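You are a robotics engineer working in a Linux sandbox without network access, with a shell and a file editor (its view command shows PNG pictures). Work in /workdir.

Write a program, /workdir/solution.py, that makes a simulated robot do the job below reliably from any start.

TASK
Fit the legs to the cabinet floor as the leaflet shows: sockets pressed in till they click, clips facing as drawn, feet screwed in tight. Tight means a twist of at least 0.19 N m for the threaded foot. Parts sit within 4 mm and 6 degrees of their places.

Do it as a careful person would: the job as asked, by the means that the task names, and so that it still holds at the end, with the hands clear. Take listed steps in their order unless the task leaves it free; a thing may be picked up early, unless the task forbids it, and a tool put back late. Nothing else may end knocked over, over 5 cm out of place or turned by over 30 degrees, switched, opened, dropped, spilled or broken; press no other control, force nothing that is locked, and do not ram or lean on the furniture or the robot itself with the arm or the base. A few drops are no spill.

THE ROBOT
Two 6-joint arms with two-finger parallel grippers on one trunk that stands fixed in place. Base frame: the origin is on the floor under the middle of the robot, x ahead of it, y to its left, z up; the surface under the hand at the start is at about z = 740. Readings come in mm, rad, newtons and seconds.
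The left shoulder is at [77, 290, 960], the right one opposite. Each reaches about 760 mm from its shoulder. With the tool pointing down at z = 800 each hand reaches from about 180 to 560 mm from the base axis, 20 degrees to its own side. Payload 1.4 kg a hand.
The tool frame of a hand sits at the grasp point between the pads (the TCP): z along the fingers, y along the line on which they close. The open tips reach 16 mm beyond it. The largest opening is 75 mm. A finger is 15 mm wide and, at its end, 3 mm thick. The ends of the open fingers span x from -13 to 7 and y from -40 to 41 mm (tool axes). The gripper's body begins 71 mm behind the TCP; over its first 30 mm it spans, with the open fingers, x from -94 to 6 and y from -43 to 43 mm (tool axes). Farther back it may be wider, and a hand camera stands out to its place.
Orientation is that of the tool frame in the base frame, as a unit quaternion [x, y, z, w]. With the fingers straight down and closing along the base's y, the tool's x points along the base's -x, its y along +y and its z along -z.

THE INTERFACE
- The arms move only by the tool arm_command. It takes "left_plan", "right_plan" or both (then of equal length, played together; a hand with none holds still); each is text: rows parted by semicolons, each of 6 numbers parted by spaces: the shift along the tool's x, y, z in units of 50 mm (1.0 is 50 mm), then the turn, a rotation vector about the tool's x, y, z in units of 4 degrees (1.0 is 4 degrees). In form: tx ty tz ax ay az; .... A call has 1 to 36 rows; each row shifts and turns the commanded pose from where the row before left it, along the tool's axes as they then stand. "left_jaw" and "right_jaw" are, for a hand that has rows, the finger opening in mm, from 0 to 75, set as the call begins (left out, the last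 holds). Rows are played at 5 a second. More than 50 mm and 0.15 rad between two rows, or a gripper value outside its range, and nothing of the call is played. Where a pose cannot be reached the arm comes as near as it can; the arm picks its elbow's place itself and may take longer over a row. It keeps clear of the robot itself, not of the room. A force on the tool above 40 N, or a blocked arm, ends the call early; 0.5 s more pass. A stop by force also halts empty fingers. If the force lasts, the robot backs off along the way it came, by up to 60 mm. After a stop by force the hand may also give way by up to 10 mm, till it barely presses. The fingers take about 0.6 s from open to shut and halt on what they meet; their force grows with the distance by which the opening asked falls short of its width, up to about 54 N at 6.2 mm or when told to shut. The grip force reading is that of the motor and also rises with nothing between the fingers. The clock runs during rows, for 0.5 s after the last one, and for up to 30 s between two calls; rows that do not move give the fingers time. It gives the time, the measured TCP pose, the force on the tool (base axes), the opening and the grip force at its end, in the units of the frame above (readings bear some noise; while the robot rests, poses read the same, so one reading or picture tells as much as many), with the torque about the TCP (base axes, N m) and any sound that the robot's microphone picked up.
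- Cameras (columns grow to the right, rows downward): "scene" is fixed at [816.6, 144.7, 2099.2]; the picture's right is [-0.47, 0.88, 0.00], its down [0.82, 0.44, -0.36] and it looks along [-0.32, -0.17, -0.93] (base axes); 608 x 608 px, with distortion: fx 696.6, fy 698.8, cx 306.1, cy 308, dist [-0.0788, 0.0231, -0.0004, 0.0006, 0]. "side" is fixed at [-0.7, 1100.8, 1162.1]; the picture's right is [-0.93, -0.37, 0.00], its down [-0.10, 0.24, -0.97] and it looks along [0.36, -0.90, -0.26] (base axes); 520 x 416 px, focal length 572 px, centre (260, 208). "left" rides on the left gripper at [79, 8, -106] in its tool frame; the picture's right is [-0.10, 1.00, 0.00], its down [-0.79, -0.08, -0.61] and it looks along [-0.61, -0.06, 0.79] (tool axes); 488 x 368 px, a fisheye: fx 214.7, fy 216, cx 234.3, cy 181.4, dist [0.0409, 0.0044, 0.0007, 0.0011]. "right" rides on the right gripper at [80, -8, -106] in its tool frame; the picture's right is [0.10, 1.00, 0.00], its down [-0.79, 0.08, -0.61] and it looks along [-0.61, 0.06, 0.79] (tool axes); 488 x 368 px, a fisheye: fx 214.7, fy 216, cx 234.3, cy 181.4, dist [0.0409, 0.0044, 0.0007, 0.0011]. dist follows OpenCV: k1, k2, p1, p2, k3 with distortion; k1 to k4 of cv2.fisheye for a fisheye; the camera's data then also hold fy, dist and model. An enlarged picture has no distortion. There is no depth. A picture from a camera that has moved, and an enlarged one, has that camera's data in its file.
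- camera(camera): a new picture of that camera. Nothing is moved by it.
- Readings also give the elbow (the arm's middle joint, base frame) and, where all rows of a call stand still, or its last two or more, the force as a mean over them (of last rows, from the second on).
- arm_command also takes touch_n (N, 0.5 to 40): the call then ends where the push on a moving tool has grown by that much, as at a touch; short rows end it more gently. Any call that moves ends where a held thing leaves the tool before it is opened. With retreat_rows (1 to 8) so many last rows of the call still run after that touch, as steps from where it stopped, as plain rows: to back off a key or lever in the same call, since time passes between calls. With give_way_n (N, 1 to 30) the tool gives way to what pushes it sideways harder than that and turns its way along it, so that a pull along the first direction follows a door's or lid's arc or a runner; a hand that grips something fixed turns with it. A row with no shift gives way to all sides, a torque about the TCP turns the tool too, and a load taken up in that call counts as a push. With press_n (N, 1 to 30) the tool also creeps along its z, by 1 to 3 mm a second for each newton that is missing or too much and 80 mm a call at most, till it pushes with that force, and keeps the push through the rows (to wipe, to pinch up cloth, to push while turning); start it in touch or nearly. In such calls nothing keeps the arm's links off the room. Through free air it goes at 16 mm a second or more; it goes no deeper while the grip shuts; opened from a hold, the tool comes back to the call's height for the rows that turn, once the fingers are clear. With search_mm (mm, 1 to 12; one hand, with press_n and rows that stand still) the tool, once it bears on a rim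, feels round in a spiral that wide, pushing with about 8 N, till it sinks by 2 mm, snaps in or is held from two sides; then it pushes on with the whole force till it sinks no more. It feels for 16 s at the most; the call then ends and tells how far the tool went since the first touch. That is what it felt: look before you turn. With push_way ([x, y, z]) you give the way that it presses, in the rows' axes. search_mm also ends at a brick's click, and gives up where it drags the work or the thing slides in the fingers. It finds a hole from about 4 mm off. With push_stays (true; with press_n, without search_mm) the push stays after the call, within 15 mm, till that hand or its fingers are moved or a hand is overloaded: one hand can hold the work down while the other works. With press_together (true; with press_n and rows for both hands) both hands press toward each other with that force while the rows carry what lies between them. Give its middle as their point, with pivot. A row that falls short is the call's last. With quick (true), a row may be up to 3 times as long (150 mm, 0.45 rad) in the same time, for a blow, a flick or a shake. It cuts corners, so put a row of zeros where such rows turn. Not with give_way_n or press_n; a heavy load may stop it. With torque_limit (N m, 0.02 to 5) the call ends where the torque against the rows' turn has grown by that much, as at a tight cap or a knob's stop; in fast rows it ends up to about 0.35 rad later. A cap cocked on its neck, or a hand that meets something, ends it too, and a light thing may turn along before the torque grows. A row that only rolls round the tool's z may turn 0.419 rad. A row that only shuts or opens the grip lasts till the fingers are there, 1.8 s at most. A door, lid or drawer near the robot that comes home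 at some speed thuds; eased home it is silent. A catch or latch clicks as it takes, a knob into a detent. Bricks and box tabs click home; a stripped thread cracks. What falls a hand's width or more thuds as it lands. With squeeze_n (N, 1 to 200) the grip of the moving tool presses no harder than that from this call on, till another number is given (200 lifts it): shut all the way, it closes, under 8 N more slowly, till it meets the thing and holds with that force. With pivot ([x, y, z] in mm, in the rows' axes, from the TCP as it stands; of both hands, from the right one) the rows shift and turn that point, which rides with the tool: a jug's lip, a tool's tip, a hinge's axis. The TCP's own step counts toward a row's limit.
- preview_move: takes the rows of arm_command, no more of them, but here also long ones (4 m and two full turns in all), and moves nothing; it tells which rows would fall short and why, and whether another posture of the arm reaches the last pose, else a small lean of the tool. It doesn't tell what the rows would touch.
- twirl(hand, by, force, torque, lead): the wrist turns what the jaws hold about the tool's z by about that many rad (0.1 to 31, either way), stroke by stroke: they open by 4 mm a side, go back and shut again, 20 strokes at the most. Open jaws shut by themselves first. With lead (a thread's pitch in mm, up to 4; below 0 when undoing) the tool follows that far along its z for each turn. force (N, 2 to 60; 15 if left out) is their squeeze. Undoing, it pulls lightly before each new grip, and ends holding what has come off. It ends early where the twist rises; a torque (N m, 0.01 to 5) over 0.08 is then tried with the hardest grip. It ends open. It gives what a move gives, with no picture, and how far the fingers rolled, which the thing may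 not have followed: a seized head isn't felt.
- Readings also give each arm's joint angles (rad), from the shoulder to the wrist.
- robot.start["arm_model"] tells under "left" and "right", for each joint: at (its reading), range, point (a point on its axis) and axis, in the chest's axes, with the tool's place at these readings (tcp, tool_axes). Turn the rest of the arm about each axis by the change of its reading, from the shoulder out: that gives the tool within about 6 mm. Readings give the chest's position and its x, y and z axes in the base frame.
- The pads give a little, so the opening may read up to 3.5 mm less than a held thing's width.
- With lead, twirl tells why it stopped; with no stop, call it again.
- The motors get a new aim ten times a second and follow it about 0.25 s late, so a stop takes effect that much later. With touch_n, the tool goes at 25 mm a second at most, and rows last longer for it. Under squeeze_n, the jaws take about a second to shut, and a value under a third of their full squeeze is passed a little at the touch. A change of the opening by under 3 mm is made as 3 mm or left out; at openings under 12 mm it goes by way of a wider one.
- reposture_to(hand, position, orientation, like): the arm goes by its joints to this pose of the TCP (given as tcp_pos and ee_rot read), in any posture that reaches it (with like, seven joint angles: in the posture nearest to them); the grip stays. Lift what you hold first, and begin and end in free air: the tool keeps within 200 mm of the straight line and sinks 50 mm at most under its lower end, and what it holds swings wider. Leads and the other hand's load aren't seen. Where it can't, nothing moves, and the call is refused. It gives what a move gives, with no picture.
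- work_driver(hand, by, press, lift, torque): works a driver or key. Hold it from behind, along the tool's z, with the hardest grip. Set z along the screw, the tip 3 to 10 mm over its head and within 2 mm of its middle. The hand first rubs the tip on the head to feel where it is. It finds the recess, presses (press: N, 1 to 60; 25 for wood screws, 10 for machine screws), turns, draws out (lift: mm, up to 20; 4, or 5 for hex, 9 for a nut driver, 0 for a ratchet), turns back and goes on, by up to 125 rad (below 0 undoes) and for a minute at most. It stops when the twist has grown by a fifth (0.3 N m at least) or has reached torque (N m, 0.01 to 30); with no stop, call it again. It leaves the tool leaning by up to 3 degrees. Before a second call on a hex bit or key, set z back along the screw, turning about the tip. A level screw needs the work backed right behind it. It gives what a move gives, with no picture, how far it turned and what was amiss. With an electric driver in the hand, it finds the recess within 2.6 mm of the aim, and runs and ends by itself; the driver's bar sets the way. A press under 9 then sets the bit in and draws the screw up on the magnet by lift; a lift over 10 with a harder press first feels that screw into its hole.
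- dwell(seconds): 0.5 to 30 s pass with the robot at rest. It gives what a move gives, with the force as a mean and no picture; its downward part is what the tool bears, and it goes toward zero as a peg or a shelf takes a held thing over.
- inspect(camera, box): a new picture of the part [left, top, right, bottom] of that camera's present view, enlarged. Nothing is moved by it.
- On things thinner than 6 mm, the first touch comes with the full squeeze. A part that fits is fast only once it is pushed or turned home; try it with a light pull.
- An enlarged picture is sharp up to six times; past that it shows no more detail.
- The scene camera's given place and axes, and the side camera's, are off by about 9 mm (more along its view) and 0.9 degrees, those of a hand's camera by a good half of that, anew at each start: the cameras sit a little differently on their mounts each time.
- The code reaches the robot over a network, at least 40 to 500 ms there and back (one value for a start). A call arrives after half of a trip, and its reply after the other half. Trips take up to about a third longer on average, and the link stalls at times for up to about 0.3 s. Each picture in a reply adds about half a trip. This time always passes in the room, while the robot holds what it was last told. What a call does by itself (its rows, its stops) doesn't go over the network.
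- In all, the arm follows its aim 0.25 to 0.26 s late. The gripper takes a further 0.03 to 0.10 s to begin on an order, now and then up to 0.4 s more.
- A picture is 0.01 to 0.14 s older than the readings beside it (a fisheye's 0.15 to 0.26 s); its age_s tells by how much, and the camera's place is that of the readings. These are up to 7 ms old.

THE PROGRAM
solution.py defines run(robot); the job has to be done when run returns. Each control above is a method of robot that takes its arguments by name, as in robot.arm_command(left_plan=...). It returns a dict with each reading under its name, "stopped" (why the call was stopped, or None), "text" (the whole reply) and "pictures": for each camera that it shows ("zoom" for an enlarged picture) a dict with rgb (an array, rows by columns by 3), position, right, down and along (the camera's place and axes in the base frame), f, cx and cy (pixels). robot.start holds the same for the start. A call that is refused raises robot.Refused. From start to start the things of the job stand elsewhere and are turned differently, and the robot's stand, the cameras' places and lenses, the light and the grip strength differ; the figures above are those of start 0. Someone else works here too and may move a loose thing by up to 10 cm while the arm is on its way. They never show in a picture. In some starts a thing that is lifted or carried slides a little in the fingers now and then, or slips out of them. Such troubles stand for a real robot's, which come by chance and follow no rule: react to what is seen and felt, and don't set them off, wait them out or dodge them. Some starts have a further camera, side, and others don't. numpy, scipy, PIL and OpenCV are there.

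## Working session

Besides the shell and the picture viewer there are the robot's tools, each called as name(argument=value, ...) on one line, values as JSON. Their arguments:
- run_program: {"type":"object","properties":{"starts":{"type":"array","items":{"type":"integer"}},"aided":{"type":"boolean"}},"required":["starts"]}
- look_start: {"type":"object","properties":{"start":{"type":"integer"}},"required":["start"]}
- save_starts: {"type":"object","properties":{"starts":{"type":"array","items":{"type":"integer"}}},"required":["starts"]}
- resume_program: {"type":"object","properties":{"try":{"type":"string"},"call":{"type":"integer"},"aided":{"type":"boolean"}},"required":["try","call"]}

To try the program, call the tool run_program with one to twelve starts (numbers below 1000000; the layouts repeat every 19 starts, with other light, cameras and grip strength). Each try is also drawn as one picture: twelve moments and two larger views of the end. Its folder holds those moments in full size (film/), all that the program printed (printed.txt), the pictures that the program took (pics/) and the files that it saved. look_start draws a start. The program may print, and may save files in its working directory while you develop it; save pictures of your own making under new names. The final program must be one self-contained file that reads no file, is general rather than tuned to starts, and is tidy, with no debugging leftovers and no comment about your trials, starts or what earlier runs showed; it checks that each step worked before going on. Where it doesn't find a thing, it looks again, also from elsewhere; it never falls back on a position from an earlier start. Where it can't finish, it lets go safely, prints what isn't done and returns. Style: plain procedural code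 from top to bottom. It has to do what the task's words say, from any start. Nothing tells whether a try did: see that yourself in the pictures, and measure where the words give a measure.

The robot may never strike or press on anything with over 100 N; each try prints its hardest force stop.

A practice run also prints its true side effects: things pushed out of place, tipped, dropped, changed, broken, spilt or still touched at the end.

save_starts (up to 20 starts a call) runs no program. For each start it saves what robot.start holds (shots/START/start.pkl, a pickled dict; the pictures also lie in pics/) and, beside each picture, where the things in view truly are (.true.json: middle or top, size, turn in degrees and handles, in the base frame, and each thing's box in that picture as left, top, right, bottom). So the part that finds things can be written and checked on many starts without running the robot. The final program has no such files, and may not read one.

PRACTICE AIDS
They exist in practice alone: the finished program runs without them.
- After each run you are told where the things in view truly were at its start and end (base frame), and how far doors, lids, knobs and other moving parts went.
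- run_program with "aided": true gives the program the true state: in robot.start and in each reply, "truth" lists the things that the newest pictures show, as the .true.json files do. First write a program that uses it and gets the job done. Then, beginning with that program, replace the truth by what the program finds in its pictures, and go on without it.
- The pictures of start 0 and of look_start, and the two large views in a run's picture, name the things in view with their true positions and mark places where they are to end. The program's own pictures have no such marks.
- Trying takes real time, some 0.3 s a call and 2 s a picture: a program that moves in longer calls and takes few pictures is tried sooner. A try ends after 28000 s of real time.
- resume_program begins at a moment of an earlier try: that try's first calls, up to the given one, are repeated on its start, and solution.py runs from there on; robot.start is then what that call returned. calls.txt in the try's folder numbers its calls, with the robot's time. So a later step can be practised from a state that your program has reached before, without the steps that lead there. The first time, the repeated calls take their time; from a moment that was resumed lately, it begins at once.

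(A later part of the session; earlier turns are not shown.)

```bash
cd /workdir && cat seg.sh; ./seg.sh 041_start74 136 152 170; sed -n 140,148p runs/041_start74/calls.txt | cut -c1-400; cat src/j_plan.py | sed -n 1,140p
```

```text
#!/bin/bash
# seg.sh run_start from to [width] [exclude]: log lines between two call numbers
awk -v a=$2 -v b=$3 '{n=substr($1,2)+0; if(n>=a&&n<=b)print}' /workdir/runs/$1*/log.txt | grep -vE "${5:-^$}" | sed -E 's/^#([0-9]+) t[0-9]+ c[0-9]+ +/\1 /; s/ Q \[[^]]*\]//; s/ +/ /g; s/np.float64//g' | cut -c1-${4:-130}
136 settle 1.5 [ 2. -3. -3. -9. -2. -1.]
137 settle 0.4 [-1. -3. -6. -8. -2. -0.]
138 look 90/92 (0.4 0.1 -1.0 | -0.2 -0.1 0.0) (-0.1 -0.0 -0.1 | -0.0 -0.0 0.0)
138 truth hover socket [ 85. -160. 793.] est-truth [-0. -0. -0.1] tilt 1/0.1 yaw -45.0 [772.0, 814.0]
139 touch 9.0 r [ 83. -160.4 802.4] F [-0.35, 0.6, 3.64] w 40.9 
140 look 88/91 (1.6 0.3 -1.8 | -0.2 -0.2 -0.1) (0.4 0.1 -0.1 | 0.0 -0.0 -0.1)
141 truth touch socket [ 85. -160. 789.] est-truth [-0.3 0.1 -0.4] tilt 0/0.3 yaw -45.0 [768.0, 810.0]
142 push 16 r [ 82.1 -160.6 794.9] F [0.13, 0.93, 17.42] w 40.9 
143 push 28 r [ 79.9 -161.2 787.4] F [1.12, 1.3, 26.25] w 40.9 ['heard: snap']
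144 push 37 r [ 77.8 -161.5 781.7] F [1.5, 1.18, 33.56] w 40.9 
145 eased r [ 94. -154.3 835. ] F [-0.2, 2.5, -12.7] w 40.9 
146 truth seated socket [ 96. -153. 817.] est-truth [ 0.4 -0.7 4.3] tilt 2/2.1 yaw -44.0 [795.0, 839.0]
150 look 100/215 (4.6 -5.6 1.3 | -0.2 0.3 1.2) (1.1 -1.2 -0.0 | 0.1 0.3 0.4)
150 truth DONE socket [ 96. -158. 782.] est-truth [-11. -2. -2.5] tilt 4/0.0 yaw -44.0 [758.0, 805.0]
150 CHECKPOINT 150 done 2
151 floor (6.7 1.8 0.0 | 0.0 0.0 1.3) 200 204 [0.1 0.12]
151 SLID (6.7 1.8 0.0 | 0.0 0.0 1.3)
151 plan 5.1
151 MOVE ('socket', (-85.0, 160.0), 0, 0) left [-36. 271. 772.] pitch 5 w 41 
140 296.2 s camera
141 296.5 s camera
142 298.2 s arm_command
143 299.6 s arm_command
144 301.0 s arm_command
145 303.1 s arm_command
146 303.3 s camera
147 304.6 s arm_command
148 306.2 s arm_command

def skin(pieces, step):
    """Points about `step` apart on convex pieces."""
    mix = np.array([(i, j, 12 - i - j) for i in range(13) for j in range(13 - i)]) / 12
    P = np.vstack(pieces + [(mix @ V[ConvexHull(V).simplices]).reshape(-1, 3) for V in pieces])
    return P[np.unique(np.floor(P / step), axis=0, return_index=True)[1]]

BULK = dict(SHAPES, clip=[drum(20.6, 0, 14)] + SHAPES["clip"][-2:])
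BULK_FACES = {kind: [faces(V) for V in pieces] for kind, pieces in BULK.items()}
PART_SKIN = {kind: skin(pieces, 12) for kind, pieces in BULK.items()}
JAW_SKIN = np.vstack([skin(jaw_pieces(0)[2:3], 7), skin(jaw_pieces(0)[3::2], 16)])
PALM_SKIN = skin(PALM + CAMERA, 22)
# The tops count as 8 mm lower than they are, as fingertips may come closer to them than to other things.
BENCH = [(faces(V), V) for V in [block(-260, 480, -900, 460, 600, TABLE_Z - 8), block(*BOARD, 700, BOARD_Z - 8)] + FIXTURES]
FLOOR = [(faces(V), V) for V in [block(-FLOOR_X, FLOOR_X, -FLOOR_Y, FLOOR_Y, 700, FLOOR_Z - 8)]]
# The robot's shelf, column and shoulders, with the room that it keeps round them.
TRUNK = [(faces(V), V) for V in [block(-80, 171, -441, 441, 750, 861), drum(66, 850, 1700, 12)]
         + [drum(62, 850, 1015, 12) + [60, y, 0] for y in (-300, 300)]]
FAR = 30.0

def hand_skin(opening):
    jaw = JAW_SKIN + [0, opening / 2, 0]
    return np.vstack([jaw, jaw * [1, -1, 1], PALM_SKIN])

def placed(solids, T):
    return [(F @ np.linalg.inv(T), moved(T, V)) for F, V in solids]

def solids_of(parts):
    return [s for p in parts for s in placed(zip(BULK_FACES[p["kind"]], BULK[p["kind"]]), p["T"])]

def obstacles(arm, parts, ignored=(), shy=0):
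    """What the arm has to keep clear of. It grows shy of the robot's body each time that it is stopped short of it."""
    trunk = [(F - [0, 0, 0, shy + arm["shy"]], V) for F, V in TRUNK]
    return FLOOR + placed(BENCH, WORLD["bench"]) + placed(trunk, arm["stand"] @ nudge(arm["errors"][:6])) + solids_of(
        p for p in parts if not p.get("held") and not any(p is other for other in ignored))

def clearance(P, solids, far=FAR):
    """How far each set of points stays from the solids, up to far."""
    gaps = np.full(len(P), far)
    low, high = P.min(1) - far, P.max(1) + far
    for F, V in solids:
        a, b = V.min(0), V.max(0)
        sets = np.flatnonzero(((low < b) & (high > a)).all(1))
        if len(sets):
            near = P[sets]
            i, j = np.nonzero(((near > a - far) & (near < b + far)).all(2))
            np.minimum.at(gaps, sets[i], (near[i, j] @ F[:, :3].T + F[:, 3]).max(1))
    return gaps

def room_for(arm, q, points, solids):
    """The clearance of the arm at these joint angles, with these points in its tool's frame."""
    T = true_pose(arm, q)
    _, _, joints = skeleton(arm["chain"], q + bend(arm, q, 0))
    links = np.concatenate([joints[:, 3:5], np.array([[0.3, 0.7], [0.6, 0.4]]) @ joints[:, 2:4]], 1)
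    links = moved(arm["stand"] @ nudge(arm["errors"][:6]), links)
    return np.minimum(clearance(moved(T, points).astype(np.float32), solids), clearance(links, solids, FAR + 45) - 45)

def pointing(p, heading=0.0, pitch=0.0):
    """A tool pose at p whose fingers lean by pitch from straight down toward the heading, both in degrees."""
    heading, pitch = np.broadcast_arrays(np.radians(heading), np.radians(pitch))
    return frame(turn(np.multiply.outer(heading, UP)) @ np.diag([-1.0, 1, -1]) @ turn(np.multiply.outer(pitch, [0, -1, 0])), p)

def list_grips(kind):
    """The tool's poses in a part's frame by which it can be held, each with its width and a cost."""
    holds = {"socket": [(35, 0, 41, 0), (12.7, 6, 56, 6), (4, 6, 34, 6)], "tube": [(77, 0, 32, 0), (82, 4, 32, 2), (55, 4, 32, 1), (28, 4, 32, 6)],
             "foot": [(39, 0, 55.4, 0), (38, 8, 55.4, 1), (12, 4, 22, 3)], "clip": [(9, 10, 41.2, 0)]}[kind]
    spins = [s + half for s in (-28, -14, 0, 14, 28) for half in (0, 180)] if kind == "clip" else [0]
    grips = [(pointing([0, 0, height], spin, pitch) @ frame(p=[0, 0, -back]), width, cost + np.sin(np.radians(spin)) ** 2 * 4)
             for height, back, width, cost in holds for spin in spins for pitch in np.r_[-170:-70:10, -70:71:5, 80:181:10]]
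    if kind == "clip":
        grips += [(frame(turn([np.pi / 2, 0, 0])) @ pointing([25, 7, 0], 0, pitch) @ frame(p=[0, 0, -6]), 14, 6)
                  for pitch in range(0, 360, 15)]
    own = solids_of([{"kind": kind, "T": np.eye(4)}])
    return [g for g in grips if clearance(moved(g[0], hand_skin(g[1] + 3))[None], own)[0] > 0.4]

GRIPS = {kind: list_grips(kind) for kind in SHAPES}

def opening_for(width):
    """How far to open for a grip of this width; at a foot's stem, far enough to pass its disc."""
    return min(width + 17, 75.0) if width > 25 else 68.0

def above_ground(T, points):
    P = moved(T, points)
    return (P[..., 2] - ground(P[..., 0], P[..., 1])).min(-1)

def options(arm, kind, T, solids, rise, grips=None):
    """For each grip, the cost and the pose of the best way to have the hand at a part in pose T, and up to `rise` above."""
    grips = grips or GRIPS[kind]
    spins = frame(turn(np.multiply.outer(np.radians([0] if kind == "clip" else np.arange(0, 360, 12)), UP)))
    tools = T @ spins @ np.array([g[0] for g in grips])[:, None]
    cost = np.full(tools.shape[:2], np.inf)
    index = np.nonzero(tools[..., 2, 2] < -0.17)
    poses = tools[index]
    if len(poses):
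        q = joints_for(arm, raised(poses[:, None], np.array([0, 0.4 * rise, rise])))
        spare = leeway(arm["chain"], q).min(1)
        widths = np.array([g[1] for g in grips])[index[0]]
        own = solids_of([{"kind": kind, "T": T}])
        room = np.zeros(len(poses))
        for width in set(widths):
            points = hand_skin(opening_for(width))
            k = np.flatnonzero((spare > 0.07) & (widths == width))
            k = k[above_ground(poses[k], np.vstack([points, hand_skin(width)[:2 * len(JAW_SKIN)]])) > 1.5]
            for step in range(3):
                here = np.minimum(room_for(arm, q[k, step], points, solids), 12 + 3 * step) if len(k) else 0
                if len(k) and step:
                    here *= clearance(moved(raised(poses[k], 14.0 * step), points), own) > 1.5
                room[k] = np.minimum(room[k], here) if step else here
                k = k[room[k] > 2.5]
        tilt = np.degrees(np.arccos(-poses[:, 2, 2].clip(-1, 1)))
        cost[index] = np.where(room > 2.5, 300 / (room ** 2 + 1) + (tilt / 22) ** 2 + 30 * poses[:, 2, 1] ** 2
                               + 0.25 / np.maximum(spare, 0.05) + 0.15 * q[:, 0, 5] ** 2, np.inf)
    best = cost.argmin(1)
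    rows = np.arange(len(grips))
    return cost[rows, best] + [g[2] / 2 for g in grips], tools[rows, best]

# By rising effort: how a part may be let go on the floor to be taken anew, each with the rest that it then falls into.
LETTINGS = {"socket": [[(0, 0)], [(45, 45), (106, 106), (180, 180)]], "tube": [[(0, 0)], [(180, 180), (90, 90)]],
            "foot": [[(0, 0)], [(62, 62), (82, 62), (180, 180)]], "clip": [[(0, 0)], [(90, 90)]]}

def stations(kind, parts, lettings):
    """Poses on the middle of the floor in which a part can be let go, each with the pose in which it comes to rest."""
    pairs = np.array([[resting(kind, (0, tilt), heading, x, y) for tilt in tilts] for tilts in lettings
                      for x, y in ((-75, -60), (-75, 0), (-75, 60), (0, -70), (0, 0), (0, 70))
                      for heading in (np.arange(0, 6.2, np.pi / 6) if kind == "clip" or tilts[1] % 180 else [0.0])])
    return pairs[clearance(moved(pairs[:, 0], PART_SKIN[kind]), solids_of(parts)) > 20]

def first_move(arms, parts, candidates, ends):
    """The cheapest of: an arm, a part, the hand's pose at it and a grip, with that grip's cost in ends added."""
    moves = [(np.inf,)]
    for arm, end in zip(arms, ends):
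        usable = np.flatnonzero(np.isfinite(end))
        for part in candidates if len(usable) else ():
            grips = [GRIPS[part["kind"]][i] for i in usable]
            cost, tools = options(arm, part["kind"], part["T"], obstacles(arm, parts, [part]), 55, grips)
            cost += end[usable] + 8 * part.get("failures", 0)
            i = cost.argmin()
            moves.append((cost[i], arm, part, tools[i], usable[i]))
    return min(moves, key=lambda move: move[0])
```

```bash
cd /workdir && ls runs/041_start74 | head; ls runs/041_start74 | grep -v ck | grep -v '^w[0-9]'; grep -h "eased" runs/041_start*/log.txt | sed -E 's/^#([0-9]+) t[0-9]+ c[0-9]+ +/\1 /' | awk '{print $0}' | cut -c1-110 | sort -t'[' -k3 | awk 'NR%4==0' | head -20; grep -h "eased" runs/0[345]*_start*/log.txt | python3 -c "
import sys,re
z=[]
for l in sys.stdin:
    m=re.search(r'\[(.*?)\]',l);z.append(float(m.group(1).split()[2]))
import numpy as np
print(len(z),np.sort(z)[-10:],np.median(z))"
```

```text
calls.txt
ck106.pkl
ck150.pkl
ck180.pkl
ck210.pkl
ck235.pkl
ck264.pkl
ck327.pkl
ck391.pkl
ck455.pkl
calls.txt
film
film.png
log.txt
pics
printed.txt
solution.py
views
145 eased r [  94.  -154.3  835. ] F [-0.2, 2.5, -12.7] Q [-0.41, -0.19, 0.06] w 40.9  
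228 eased r [  84.7 -159.7  792.9] F [-1.0, 2.2, 4.1] Q [-0.28, -0.31, 0.01] w 40.6  
184 eased r [ -84.9 -159.9  792.4] F [-1.8, 3.8, 2.1] Q [-0.52, -0.26, 0.0] w 40.7  
115 eased r [  85.4 -159.8  793.1] F [-2.6, 0.2, 4.9] Q [-0.15, 0.11, -0.08] w 40.0  
105 eased r [  83.6 -160.1  793.1] F [-3.1, 0.5, 3.9] Q [-0.09, -0.21, 0.16] w 40.7  
77 eased l [ 84.1 160.7 792.9] F [-5.2, 1.5, 3.1] Q [0.13, -0.02, 0.06] w 40.8  
178 eased l [-85.4 159.8 794.1] F [0.2, -1.5, 3.5] Q [0.13, -0.14, -0.07] w 39.9  
130 eased l [-85.1 161.6 793.7] F [0.6, -1.7, 5.5] Q [0.15, -0.06, -0.06] w 40.8  
76 eased l [ 85.4 160.8 793.7] F [1.1, -0.8, 4.7] Q [0.07, 0.14, -0.11] w 40.6  
142 eased l [-85.  161.4 793. ] F [1.8, -2.7, 5.6] Q [0.34, -0.14, 0.01] w 39.9  
71 eased l [ 84.7 160.9 792.1] F [3.5, -2.8, 4.8] Q [0.1, 0.15, 0.01] w 40.7  
113 eased r [  85.2 -160.1  793.4] F [4.9, 1.5, 4.7] Q [-0.14, 0.21, -0.05] w 39.9  Traceback (most recent call last):
  File "<string>", line 5, in <module>
    m=re.search(r'\[(.*?)\]',l);z.append(float(m.group(1).split()[2]))
                                               ^^^^^^^
AttributeError: 'NoneType' object has no attribute 'group'
```

```bash
cd /workdir && sed -n 140,204p src/j_plan.py; cat src/l_survey.py; cat src/d_shapes.py
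```

```text
def plan_move(arms, parts, candidates, goal, rise, leg):
    """The next move that brings one of the candidates toward the goal: (arm, part, hand's pose, grip, station or None)."""
    kind = candidates[0]["kind"]
    finish = [options(arm, kind, goal, obstacles(arm, parts, leg), rise)[0] + 4 * (arm["side"] * goal[1, 3] < 0) for arm in arms]
    for cost in finish:
        cost[[g[2] > 5 for g in GRIPS[kind]]] = np.inf
    move = first_move(arms, parts, candidates, finish)
    best = move + (None,)
    for effort, enough in ((1, 22), (2, 45)):
        pairs = stations(kind, parts, sum(LETTINGS[kind][:effort], [])) if best[0] > enough else []
        if len(pairs):
            poses, index = np.unique(pairs.reshape(-1, 4, 4), axis=0, return_inverse=True)
            table = np.array([[options(arm, kind, T, solids, 45)[0] for T in poses] for arm in arms for solids in [obstacles(arm, parts)]])
            put, take = (table[:, i] for i in index.reshape(-1, 2).T)
            # A tube that is laid down may roll away.
            put = put + (8 + 60 * (kind == "tube") * (np.abs(pairs[:, 0, 2, 2]) < 0.5) + 15 * np.ptp(pairs[..., 2, 2], axis=1))[:, None]
            ends = np.array(finish)
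            for _ in range(3):
                onward = put + (take + ends[:, None]).min((0, 2))[:, None]
                ends = np.minimum(ends, onward.min(1))
            move = first_move(arms, parts, candidates, onward.min(1))
            if move[0] < best[0]:
                best = move + (pairs[onward[[arm is move[1] for arm in arms].index(True), :, move[4]].argmin()],)
    log("  plan %.1f" % best[0])  #DEV
    return best[1:] if np.isfinite(best[0]) else None

def carried(arm, opening=None):
    """Points on the hand and on what it holds."""
    points = hand_skin(max(arm["width"], opening or 0))
    return np.vstack([points, moved(arm["grip"], PART_SKIN[arm["held"]["kind"]])]) if arm["held"] else points

def find_path(arm, goal, points, solids):
    """Joint angles that lead to those of the goal with room to spare, or None."""
    chain, start = arm["chain"], arm["q"]
    ends = np.array([start, goal])
    at_ends = room_for(arm, ends, points, solids)
    def ways_up(q):
        T = true_pose(arm, q)
        inward = unit((moved(arm["stand"], chain["point"][0]) - T[:3, 3]) * [1, 1, 0])
        Q = joints_for(arm, np.array([frame(turn(tip * np.cross(UP, inward)) @ T[:3, :3], T[:3, 3] + up * UP + back * inward)
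                                      for up in (25, 50, 80, 110, 150, 200) for tip in (0, 0.3, 0.6, -0.3) for back in (0, 50, -50)]
                                     + [raised(drawn_back(T, back), up) for back in (30, 60, 100) for up in (0, 30, 70)]))
        Q = Q[leeway(chain, Q) > 0.04]
        return [q, *Q[room_for(arm, Q, points, solids) > 12]] if len(Q) else [q]
    def length(a, b):
        return np.linalg.norm((a - b) * [4, 4, 3, 2, 2, 0.7])
    def free(a, b, margin):
        Q = np.vstack([a, spaced(arm, [a, b], 12)])
        away = np.linalg.norm(true_pose(arm, Q)[:, None, :3, 3] - true_pose(arm, ends)[:, :3, 3], axis=-1)
        return np.all(room_for(arm, Q, points, solids) > np.minimum(margin, np.minimum(at_ends - 2 + 0.5 * away, np.maximum(at_ends - 2, 0) + 0.004 * margin * away).min(1)))
    ups, downs = ways_up(start), ways_up(goal)
    pairs = sorted((length(start, a) + length(a, b) + length(b, goal), i, j) for i, a in enumerate(ups) for j, b in enumerate(downs))
    for margin in (22, 11, 4):
        up_free, down_free, tried = {}, {}, 0
        for _, i, j in pairs:
            if i not in up_free:
                up_free[i] = free(start, ups[i], margin)
            if up_free[i] and j not in down_free:
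                down_free[j] = free(downs[j], goal, margin)
            if up_free[i] and down_free[j] and tried < 400:
                tried += 1
                if free(ups[i], downs[j], margin):
                    return [ups[i]] * 2 * (i > 0) + [downs[j]] * 2 * (j > 0) + [goal]
    return None

# Places of the left hand, with its heading, from which to look over the bench; the right hand takes their mirror images.
LOOKOUTS = [[(-70, 110, 950, -20), (-20, 250, 945, 50), (-70, 340, 960, 0), (-20, 400, 945, -45), (50, 350, 935, 10)],
            [(20, 40, 950, -60), (30, 200, 960, 0), (-120, 280, 950, 70), (-120, 400, 950, -20), (110, 380, 930, 30), (110, 270, 930, -30)]]
ZOOMS = [(-190, 290, 190, 470), (-190, 200, -470, -190), (-190, 170, -230, 230)]

def scene_zoom(arms, region):
    """An enlarged picture of the scene camera that shows this part of the bench, with the robot's pixels hidden."""
    scene = WORLD["scene"]
    uv = np.clip(project(scene, block(*region, TABLE_Z, TABLE_Z + 120)), 0, scene["rgb"].shape[1::-1])
    view = view_of(arms[0]["robot"].inspect(camera="scene", box=[int(v) for v in (*uv.min(0), *uv.max(0))])["pictures"]["zoom"])
    view["T"] = scene["T"] @ np.linalg.inv(scene["given"]) @ view["T"]
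    pieces = [moved(arms[0]["stand"], SHELF)]
    for arm in arms:
        joints = moved(arm["stand"], skeleton(arm["chain"], arm["q"])[2])[1:, None] + drum(50, -40, 40, 8)
        pieces += [np.vstack(ends) for ends in zip(joints, joints[1:])] + [moved(true_pose(arm), V) for V in jaw_pieces(75) + PALM + CAMERA]
    view["hidden"] = paint(view, pieces, grow=8)
    keep(view)  #DEV
    return view

def floor_slide(arms, parts):
    """The pose that the scene camera now sees the floor in."""
    view = scene_zoom(arms, ZOOMS[2])
    view["hidden"] |= paint(view, hulls(parts), grow=3)
    P, way, layer = bench_edges(view["T"][:3, 3], open_holes(parts))
    edges = P[layer == BLUE], way[layer == BLUE], layer[layer == BLUE]
    for anywhere, reaches in ((False, (4, 3, 2, 2)), (False, (20, 12, 7, 4, 2, 2)), (True, (14, 10, 7, 4, 2, 2))):
        rough = find_floor(view) if anywhere else np.eye(4)
        place = lambda x: rough @ frame(turn(x[2] * UP), [x[0], x[1], 0])
        x, matched, seen, H = fit_edges([view], lambda eye: edges, place, [10, 10, 0.04], reaches, None, 0.3)
        log("  floor", show(gap(np.eye(4), place(x))), matched, seen, np.diag(np.linalg.inv(H))[:2] ** 0.5)  #DEV
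        if matched > 0.75 * seen and np.diag(np.linalg.inv(H))[:2].max() < 0.15:
            return place(x)
    return np.eye(4)

def place_scene(arms):
    """Finds the floor, and with it where the robot stands and where the scene camera truly is."""
    scene = view_of(arms[0]["robot"].camera(camera="scene")["pictures"]["scene"])
    stand = np.linalg.inv(find_floor(scene))
    scene.update(given=scene["T"], T=stand @ scene["T"])
    scene["hidden"] = paint(scene, [SHELF], stand, 6)
    matched, seen, _ = locate(scene, HOLES, np.r_[[10] * 3, [0.016] * 3], 0.03)
    log("scene", matched, seen)  #DEV
    check(matched > max(100, 0.4 * seen), "the floor isn't found")
    WORLD["scene"] = scene
    for arm in arms:
        arm["stand"] = stand
    scene["T"] = np.linalg.inv(floor_slide(arms, [])) @ scene["T"]

def follow_floor(arms, parts):
    """If the floor has slid, moves all that isn't fitted to it the other way in its frame."""
    back = np.linalg.inv(floor_slide(arms, parts))
    corners = np.array([(*hole, FLOOR_Z) for hole in HOLES])
    if np.abs(moved(back, corners) - corners).max() > 0.6:
        WORLD["bench"] = back @ WORLD["bench"]
        for thing in [WORLD["scene"]] + [p for p in parts if not p.get("hole")]:
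            thing["T"] = back @ thing["T"]
        for arm in arms:
            arm["stand"] = back @ arm["stand"]
            arm["sights"] = [(q, way, back @ T, weight) for q, way, T, weight in arm["sights"]]
        log("  SLID", show(gap(WORLD["bench"], np.eye(4))))  #DEV

def look_from(arm, parts, x, y, z, heading):
    travel(arm, parts, within_reach(arm, pointing([x, arm["side"] * y, z], arm["side"] * heading)), 2, 75)
    return look(arm, parts)

def get_to_know(arm):
    """Learns how an arm's readings err and where its camera sits, over the bare floor."""
    for x, y, heading in ((-90, 100, -20), (-50, 70, -40), (-20, 100, 0)):
        look_from(arm, [], x + 20, y + 10, 950, heading)
        look_from(arm, [], x, y, 865, heading)
        seated = seat_camera(arm)
        go(arm, [within_reach(arm, raised(true_pose(arm), 80))])
        if seated and len(arm["sights"]) > 1:
            return
    check(False, "the %s hand's camera doesn't find the floor" % arm["hand"])

def survey(arms, parts):
    """Looks over the whole bench for the parts that are not yet fitted, and again from elsewhere if some are in doubt."""
    fitted = [p for p in parts if p.get("hole")]
    follow_floor(arms, parts)
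    views = [scene_zoom(arms, region) for region in ZOOMS]
    shift = np.random.uniform(-1, 1, 4) * [25, 25, 0, 15] * bool(parts)
    for lookouts in LOOKOUTS:
        for arm in arms:
            if not arm["sights"]:
                get_to_know(arm)
            views += [look_from(arm, fitted, *(place + shift)) for place in lookouts]
            park(arms, fitted)
        found = find_parts(views, fitted)
        for p in found:  #DEV
            log(" found", p["kind"], p["rest"], middle(p).round(), "%.2f" % p["share"], p["rivals"])  #DEV
            versus(p)  #DEV
        for p in found:
            p["failures"] = sum(old.get("failures", 0) for old in parts if np.linalg.norm(middle(old) - middle(p)) < 10)
        if len(fitted + found) == len(JOB) and min(p["share"] for p in found) > 0.45:
            break
    parts[:] = fitted + found

def check_places(view, parts):
    """Checks that the loose parts which the view shows still lie where they did."""
    for part in parts:
        if not part.get("hole") and not part.get("held") and facing([view], middle(part)):
            tint = colour_at(view, part["kind"], part["T"])
            if len(tint) > 60 and tint.mean() < 0.2: log("   tint", part["kind"], middle(part).round(), len(tint), tint.mean())  #DEV
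            check(len(tint) < 60 or tint.mean() > -0.4, "a %s is no longer where it was" % part["kind"])

def but(parts, part):
    return [p for p in parts if p is not part]

TABLE_Z, BOARD_Z, FLOOR_Z = 740.0, 752.0, 770.0
FLOOR_X, FLOOR_Y, GREEN = 132.0, 210.0, 18.0
BOARD = (-175.0, 144.5, -440.0, 440.0)
HOLE_X, HOLE_Y, HOLE_R = 85.0, 160.0, 17.5
HOLES = [(HOLE_X, HOLE_Y), (HOLE_X, -HOLE_Y), (-HOLE_X, HOLE_Y), (-HOLE_X, -HOLE_Y)]

def drum(r, z0, z1, n=32, top=None):
    t = np.arange(n) * 2 * np.pi / n
    return np.array([(s * np.cos(a), s * np.sin(a), z) for z, s in ((z0, r), (z1, top or r)) for a in t])

def block(x0, x1, y0, y1, z0, z1):
    return np.array([(x, y, z) for x in (x0, x1) for y in (y0, y1) for z in (z0, z1)], float)

def bevelled(x0, x1, y0, y1, z0, z1):
    return np.vstack([block(x0 + a, x1 - a, y0 + b, y1 - b, z0 + c, z1 - c) for a, b, c in 0.8 - 0.8 * np.eye(3)])

def ring_piece(a0, a1):
    return np.array([(r * np.cos(a), r * np.sin(a), z) for a in np.radians([a0, a1]) for r in (16.7, 20.9) for z in (0.1, 13.9)])

# A part's frame lies at the middle of its underside, with z along its axis; a clip's plate faces its x.
SHAPES = {"socket": [drum(17, 0, 11), drum(28, 11, 14.5), drum(21.2, 14.5, 41, top=20.3)],
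          "tube": [drum(16, 0, 105)],
          "foot": [np.vstack([drum(9, 0, 0)[:32], drum(11, 2, 33)]), drum(27.7, 33, 44)],
          "clip": [ring_piece(a, a + 17.5) for a in np.arange(14) * 17.5 - 122.5]
                  + [bevelled(17.5, 33.5, -6.9, 6.9, 0, 14), bevelled(31.4, 36, -21.7, 21.7, 0, 14)]}
BAND_Z, BORE_R = 92.0, 12.1
HEIGHT = {kind: max(V[:, 2].max() for V in pieces) for kind, pieces in SHAPES.items()}
MIDDLE = {kind: np.array([8.0 * (kind == "clip"), 0, HEIGHT[kind] / 2]) for kind in SHAPES}
# The turns in degrees, about the part's x or y, in which it can rest on a level top.
RESTS = {"socket": [(0, 0), (0, 45), (0, 106), (0, 180)], "tube": [(0, 0), (0, 90)], "foot": [(0, 0), (0, 62), (0, 180)],
         "clip": [(0, 0), (0, 90), (90, 0), (0, -90)]}
FINGER = [(14, -5.7, 6.5, 2.4), (-16, -29, 10, 5.5), (-54, -50, 12, 25)]
SHELF = block(-80, 160, -430, 430, 750, 850)
# What stands round the floor: the leaflet, the rag, the cloth, the back wall and the board's holders.
FIXTURES = ([np.array([(x, y, z) for y in (-135, 305) for x, z in ((168, 740), (375, 1005), (440, 740))], float),
             block(165, 350, -430, -165, 740, 805), block(-200, 200, -760, -465, 740, 760), block(470, 500, -900, 460, 740, 1150)]
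            + [drum(r, BOARD_Z, BOARD_Z + h, 12) + [x, side * y, 0] for side in (-1, 1)
               for x, y, r, h in ((43, 262, 22, 10), (109, 262, 22, 10), (37, 345, 18, 22), (120, 345, 18, 22))])

# All places are kept in the floor's frame. The floor lies loose, so the bench and the scene camera have poses in it.
WORLD = {"bench": np.eye(4), "scene": None}

def ground(x, y):
    """The height of the top that lies at x, y."""
    u, v = (a * x + b * y + c for a, b, _, c in np.linalg.inv(WORLD["bench"])[:2])
    on_board = (u > BOARD[0]) & (u < BOARD[1]) & (v > BOARD[2]) & (v < BOARD[3])
    return np.where((np.abs(x) < FLOOR_X) & (np.abs(y) < FLOOR_Y), FLOOR_Z, np.where(on_board, BOARD_Z, TABLE_Z))

def resting(kind, rest, heading=0.0, x=0.0, y=0.0, z=None):
    """The pose of a part that rests in this way with its middle over x, y."""
    R = turn(heading * UP) @ turn(np.radians([*rest, 0]))
    low = (np.vstack(SHAPES[kind]) @ R[2]).min()
    return frame(R, np.r_[[x, y] - R[:2] @ MIDDLE[kind], (ground(x, y) if z is None else z) - low])

def middle(part):
    return moved(part["T"], MIDDLE[part["kind"]])

def open_holes(parts):
    return [hole for hole in HOLES if not any(p.get("hole") == hole for p in parts)]

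def hulls(parts):
    return [moved(p["T"], np.vstack(SHAPES[p["kind"]])) for p in parts]

def faces(V):
    """The planes that bound a convex piece, as rows of an outward normal and an offset."""
    return np.unique(np.round(ConvexHull(V).equations, 5), axis=0)

FACES = {kind: [faces(V) for V in pieces] for kind, pieces in SHAPES.items()}

def outside_by(kind, P):
    """About how far points in a part's frame lie outside it; below 0 is inside."""
    return np.min([(P @ F[:, :3].T + F[:, 3]).max(-1) for F in FACES[kind]], 0)

def finger_pieces(opening):
    """Both fingers in the tool frame, from sections of (z, back x, front x, thickness)."""
    rings = [[(x, opening / 2 + y, z) for x in (back, front) for y in (0, thick)] for z, back, front, thick in FINGER]
    return [np.array(a + b) * [1, side, 1] for side in (-1, 1) for a, b in zip(rings, rings[1:])]

def jaw_pieces(opening):
    return finger_pieces(opening) + [block(-70, 12, side * opening / 2, side * (opening / 2 + 26), -68, -54) for side in (-1, 1)]

PALM = [block(-70, 11, -43, 43, -68, -58), block(-94, 6, -43, 43, -101, -68), drum(32, -200, -90, 12) - [44, 0, 0]]
CAMERA = [block(74, 100, -22, 22, -130, -102), block(0, 85, -12, 12, -122, -110)]

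def bench_edges(eye, holes):
    """Edges of the floor and its board that eye can see, in the floor's frame: places, outward ways, layers."""
    parts = []
    def line(a, b, z, way, layer, step, T=np.eye(4)):
        n = int(np.hypot(b[0] - a[0], b[1] - a[1]) / step)
        P = np.linspace([*a, z], [*b, z], n + 2)[1:-1]
        parts.append(np.column_stack([moved(T, P), np.tile([*T[:3, :2] @ way, layer], (n, 1))]))
    white = FLOOR_Y - GREEN
    for s in (-1, 1):
        line((s * FLOOR_X, -FLOOR_Y), (s * FLOOR_X, white), FLOOR_Z, (s, 0), BLUE, 5)
    line((-FLOOR_X, -FLOOR_Y), (FLOOR_X, -FLOOR_Y), FLOOR_Z, (0, -1), BLUE, 4)
    line((-FLOOR_X, white), (FLOOR_X, white), FLOOR_Z, (0, 1), BLUE, 4)
    x0, x1, y0, y1 = BOARD
    for a, b, way in (((x0, y0), (x0, y1), (-1, 0)), ((x1, y0), (x1, y1), (1, 0)),
                      ((x0, y0), (x1, y0), (0, -1)), ((x0, y1), (x1, y1), (0, 1))):
        line(a, b, BOARD_Z, way, GREY, 6, WORLD["bench"])
    for x, y in holes:
        way = drum(1, 0, 0, 24)[:24]
        parts.append(np.column_stack([HOLE_R * way + [x, y, FLOOR_Z], -way, np.full(24, BLUE)]))
    E = np.vstack(parts)
    through = E[:, :2] + (eye[:2] - E[:, :2]) * (FLOOR_Z + 2 - BOARD_Z) / (eye[2] - BOARD_Z)
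    E = E[(E[:, 2] > BOARD_Z) | np.any(np.abs(through) > [FLOOR_X + 2, FLOOR_Y + 2], 1)]
    return E[:, :3], E[:, 3:6], E[:, 6].astype(int)
```

```bash
cd /workdir && grep -n "can't be set down" runs/041_start{64,75}/log.txt | cut -c1-120 | head; cat rb.py; cat ed.py
```

```text
runs/041_start64/log.txt:505:#479 t768 c36 SETBACK a clip can't be set down 
runs/041_start64/log.txt:506:#481 t772 c36 SETBACK a clip can't be set down 
runs/041_start64/log.txt:507:#483 t774 c36 SETBACK a clip can't be set down 
runs/041_start64/log.txt:508:#485 t777 c36 SETBACK a clip can't be set down 
runs/041_start64/log.txt:509:#487 t779 c36 SETBACK a clip can't be set down 
runs/041_start64/log.txt:510:#489 t782 c37 SETBACK a clip can't be set down 
runs/041_start64/log.txt:511:#491 t784 c37 SETBACK a clip can't be set down 
runs/041_start64/log.txt:512:#493 t787 c37 SETBACK a clip can't be set down 
runs/041_start75/log.txt:389:#358 t625 c36 SETBACK a clip can't be set down 
runs/041_start75/log.txt:390:#360 t628 c36 SETBACK a clip can't be set down 
import re,sys,glob
for f in sorted(glob.glob('runs/%s*/log.txt'%sys.argv[1])):
    out=''
    for l in open(f):
        n=l.split()[0];c=re.findall(r'c\((-?\d+) (-?\d+) z\d+ t(\d+) y(-?\d+)\)',l);t=re.findall(r't\((-?\d+) (-?\d+) z',l)
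        st=' '.join('r%.0f/t%s/%+d'%((int(a)**2+int(b)**2)**.5,tt,(int(y)+90 if (i==1 or hole[1]<0) else (int(y)%360-180))) for i,(a,b,tt,y) in enumerate(c)) if 'hole' in dir() and c else ''
        if ' RUB ' in l:
            cr='C' if abs(float(l.split(' y ')[1].split()[0]))>19 else 'F';m=re.search(r'RUB \((.*), (.*)\) (\d+)\.0 (\w)\w+ (\d+).*depth (\S+)',l);hole=(float(m[1]),float(m[2]));out+='\n%s %+d%+d %s %s n%s d%s'%(n,hole[0]/85,hole[1]/160,'U' if m[3]=='814' else 'L',m[4]+cr,m[5],m[6]);k=0
        elif ' JOG ' in l: out+=' JOG'+l.split()[-1]
        elif 'LEG righted' in l: out+='>'+c[-1][3]
        elif 'SPIN' in l: out+=' SPIN'
        elif 'creep' in l: last=l[l.rindex('['):].strip();k+=1
        elif 'LEG lifted' in l or 'LEG drawn' in l: out+=' |f%s%s %s'%(','.join(re.findall(r'f\((\S+) (\S+)',l)[0]),re.sub(r'\s+',' ',last).replace('[ ','['),st.split()[-1] if ' U ' in out.split('\n')[-1] else st.split()[0]);k=0
        elif 'LEG left' in l: out+=' => '+st
        elif 'LEG seen' in l and 'hole' in dir(): out+=' ; '+' '.join('t%s y%s'%x[2:] for x in c)
        elif 'SETBACK' in l or 'TRIAL' in l or 'STOP' in l: out+='\n'+l.strip()[:140]
    print(f,out)
def sub(f,a,b,n=1):
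    s=open('/workdir/src/'+f).read()
    if a not in s: print('MISSING',f,a[:70]);return
    open('/workdir/src/'+f,'w').write(s.replace(a,b) if n==0 else s.replace(a,b,n))
def between(f,a,b,new):
    s=open('/workdir/src/'+f).read();i=s.index(a);j=s.index(b,i) if b else len(s)
    open('/workdir/src/'+f,'w').write(s[:i]+new+s[j:])
```

```bash
cd /workdir && ./seg.sh 041_start64 455 480 150 'look|settle|floor' ; echo; ./seg.sh 041_start75 340 358 150 'look|settle|floor'
```

```text
457 truth hover clip [-85. 172. 890.] est-truth [0.5 1. 0.3] tilt 1/0.2 yaw -179.0/179.8 [882.0, 897.0]
457 lean (0.1 0.0 0.0 | 0.3 0.1 0.0) 71 83 top [ 0.26 -0.38]
457 truth lean tube [-84. 160. 827.] est-truth [-0.9 -0.1 -0.5] tilt 0/0.3 yaw -111.0 [774.0, 879.0]
458 enter -1.3 l [-84.8 159.7 883.8] F [-0.3, -0.92, 2.08] w 39.7 
459 seat 0.3 l [-85.5 160. 818.5] F [1.24, -1.11, 5.73] w 39.7 
460 truth seated clip [-86. 173. 807.] est-truth [0.4 0.3 0.3] tilt 1/0.3 yaw -179.0/179.9 [800.0, 815.0]
464 truth DONE clip [-86. 175. 809.] est-truth [ 1. -2. -2.] tilt 15/0.0 yaw -179.0/-180.0 [795.0, 822.0]
464 CHECKPOINT 464 done 10
465 plan 13.6
465 MOVE ('clip', (-85.0, 160.0), (14.0), 180) right [-145. -354. 759.] pitch 20 w 41.2 
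469 refit (1.6 0.1 -0.1 | -0.0 0.0 -0.0) 0.72
469 truth refit clip [-141. -349. 759.] est-truth [ 0.1 0.7 -0.1] tilt 0/0.0 yaw 143.0/143.4 [752.0, 766.0]
471 refit (0.7 -0.3 0.1 | 0.0 -0.0 -0.1) 0.75
471 truth refit clip [-141. -349. 759.] est-truth [ 0.8 1. -0. ] tilt 0/0.0 yaw 143.0/143.3 [752.0, 766.0]
473 down -0.6 r [-145.7 -355.4 769.7] F [0.36, -0.59, 2.34] w 58.2 
475 shut r [-146.2 -355.4 769.5] F [0.74, -0.24, 3.13] w 40.7 
478 held (-3.4 0.1 -1.1 | -0.2 -3.9 0.0) -15.8 93 188 11
479 zoom (-3.7 -0.1 -2.6 | 0.0 -1.7 0.1) -14.9 147 205 swell -1.1
479 truth held clip [-118. 90. 911.] est-truth [-0.6 -0.3 0.8] tilt 0/2.2 yaw -105.0/-105.0 [904.0, 918.0]
479 FAILED to put in
479 SETBACK a clip can't be set down 

341 down -0.1 r [ -69.4 -360.5 770.4] F [0.67, -0.13, 2.32] w 58.6 
343 shut r [ -71. -360.6 769.1] F [-1.45, -0.32, 1.84] w 40.5 
346 held (1.9 -0.0 -1.5 | 0.1 -3.0 0.0) 0.7 78 103 1
347 zoom (-1.0 -0.4 -2.9 | -0.9 5.3 -0.1) -0.9 133 194 swell -0.0
347 truth held clip [-39. 55. 908.] est-truth [-0.5 0. 0.9] tilt 0/5.2 yaw -91.0/-90.5 [901.0, 915.0]
347 lean (-0.0 -0.0 0.0 | 0.3 -0.0 0.0) 12 13 top [-0.08 -0.59]
347 truth lean tube [-86. 160. 827.] est-truth [ 1. 0.2 -0.5] tilt 0/0.4 yaw -117.0 [774.0, 879.0]
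350 truth hover clip [-95. 161. 887.] est-truth [-0.7 0.1 2.2] tilt 5/0.3 yaw -91.0/-90.1 [878.0, 896.0]
350 lean (0.1 0.0 0.0 | -0.8 2.2 0.0) 8 18 top [3.74 1.3 ]
350 truth lean tube [-86. 160. 827.] est-truth [ 1. 0.2 -0.5] tilt 0/0.4 yaw -117.0 [774.0, 879.0]
353 truth hover clip [-97. 161. 887.] est-truth [-0.4 -0.1 1.7] tilt 5/0.4 yaw -91.0/-90.1 [878.0, 896.0]
353 lean (0.0 0.1 0.0 | 0.0 0.8 0.0) 12 22 top [ 1.43 -0. ]
353 truth lean tube [-86. 160. 827.] est-truth [ 1. 0.2 -0.5] tilt 0/0.4 yaw -117.0 [774.0, 879.0]
354 enter -3.8 r [-84.5 160.4 877.9] F [0.6, 1.08, 1.83] w 40.5 
355 STOP None ["right hand out of reach, approached as far as the arm can: row 8 (row 8: the arm would meet the robot's body; short by 3.0 mm and 0.0 
355 SETBACK a move was stopped 
358 SETBACK a clip can't be set down 
```

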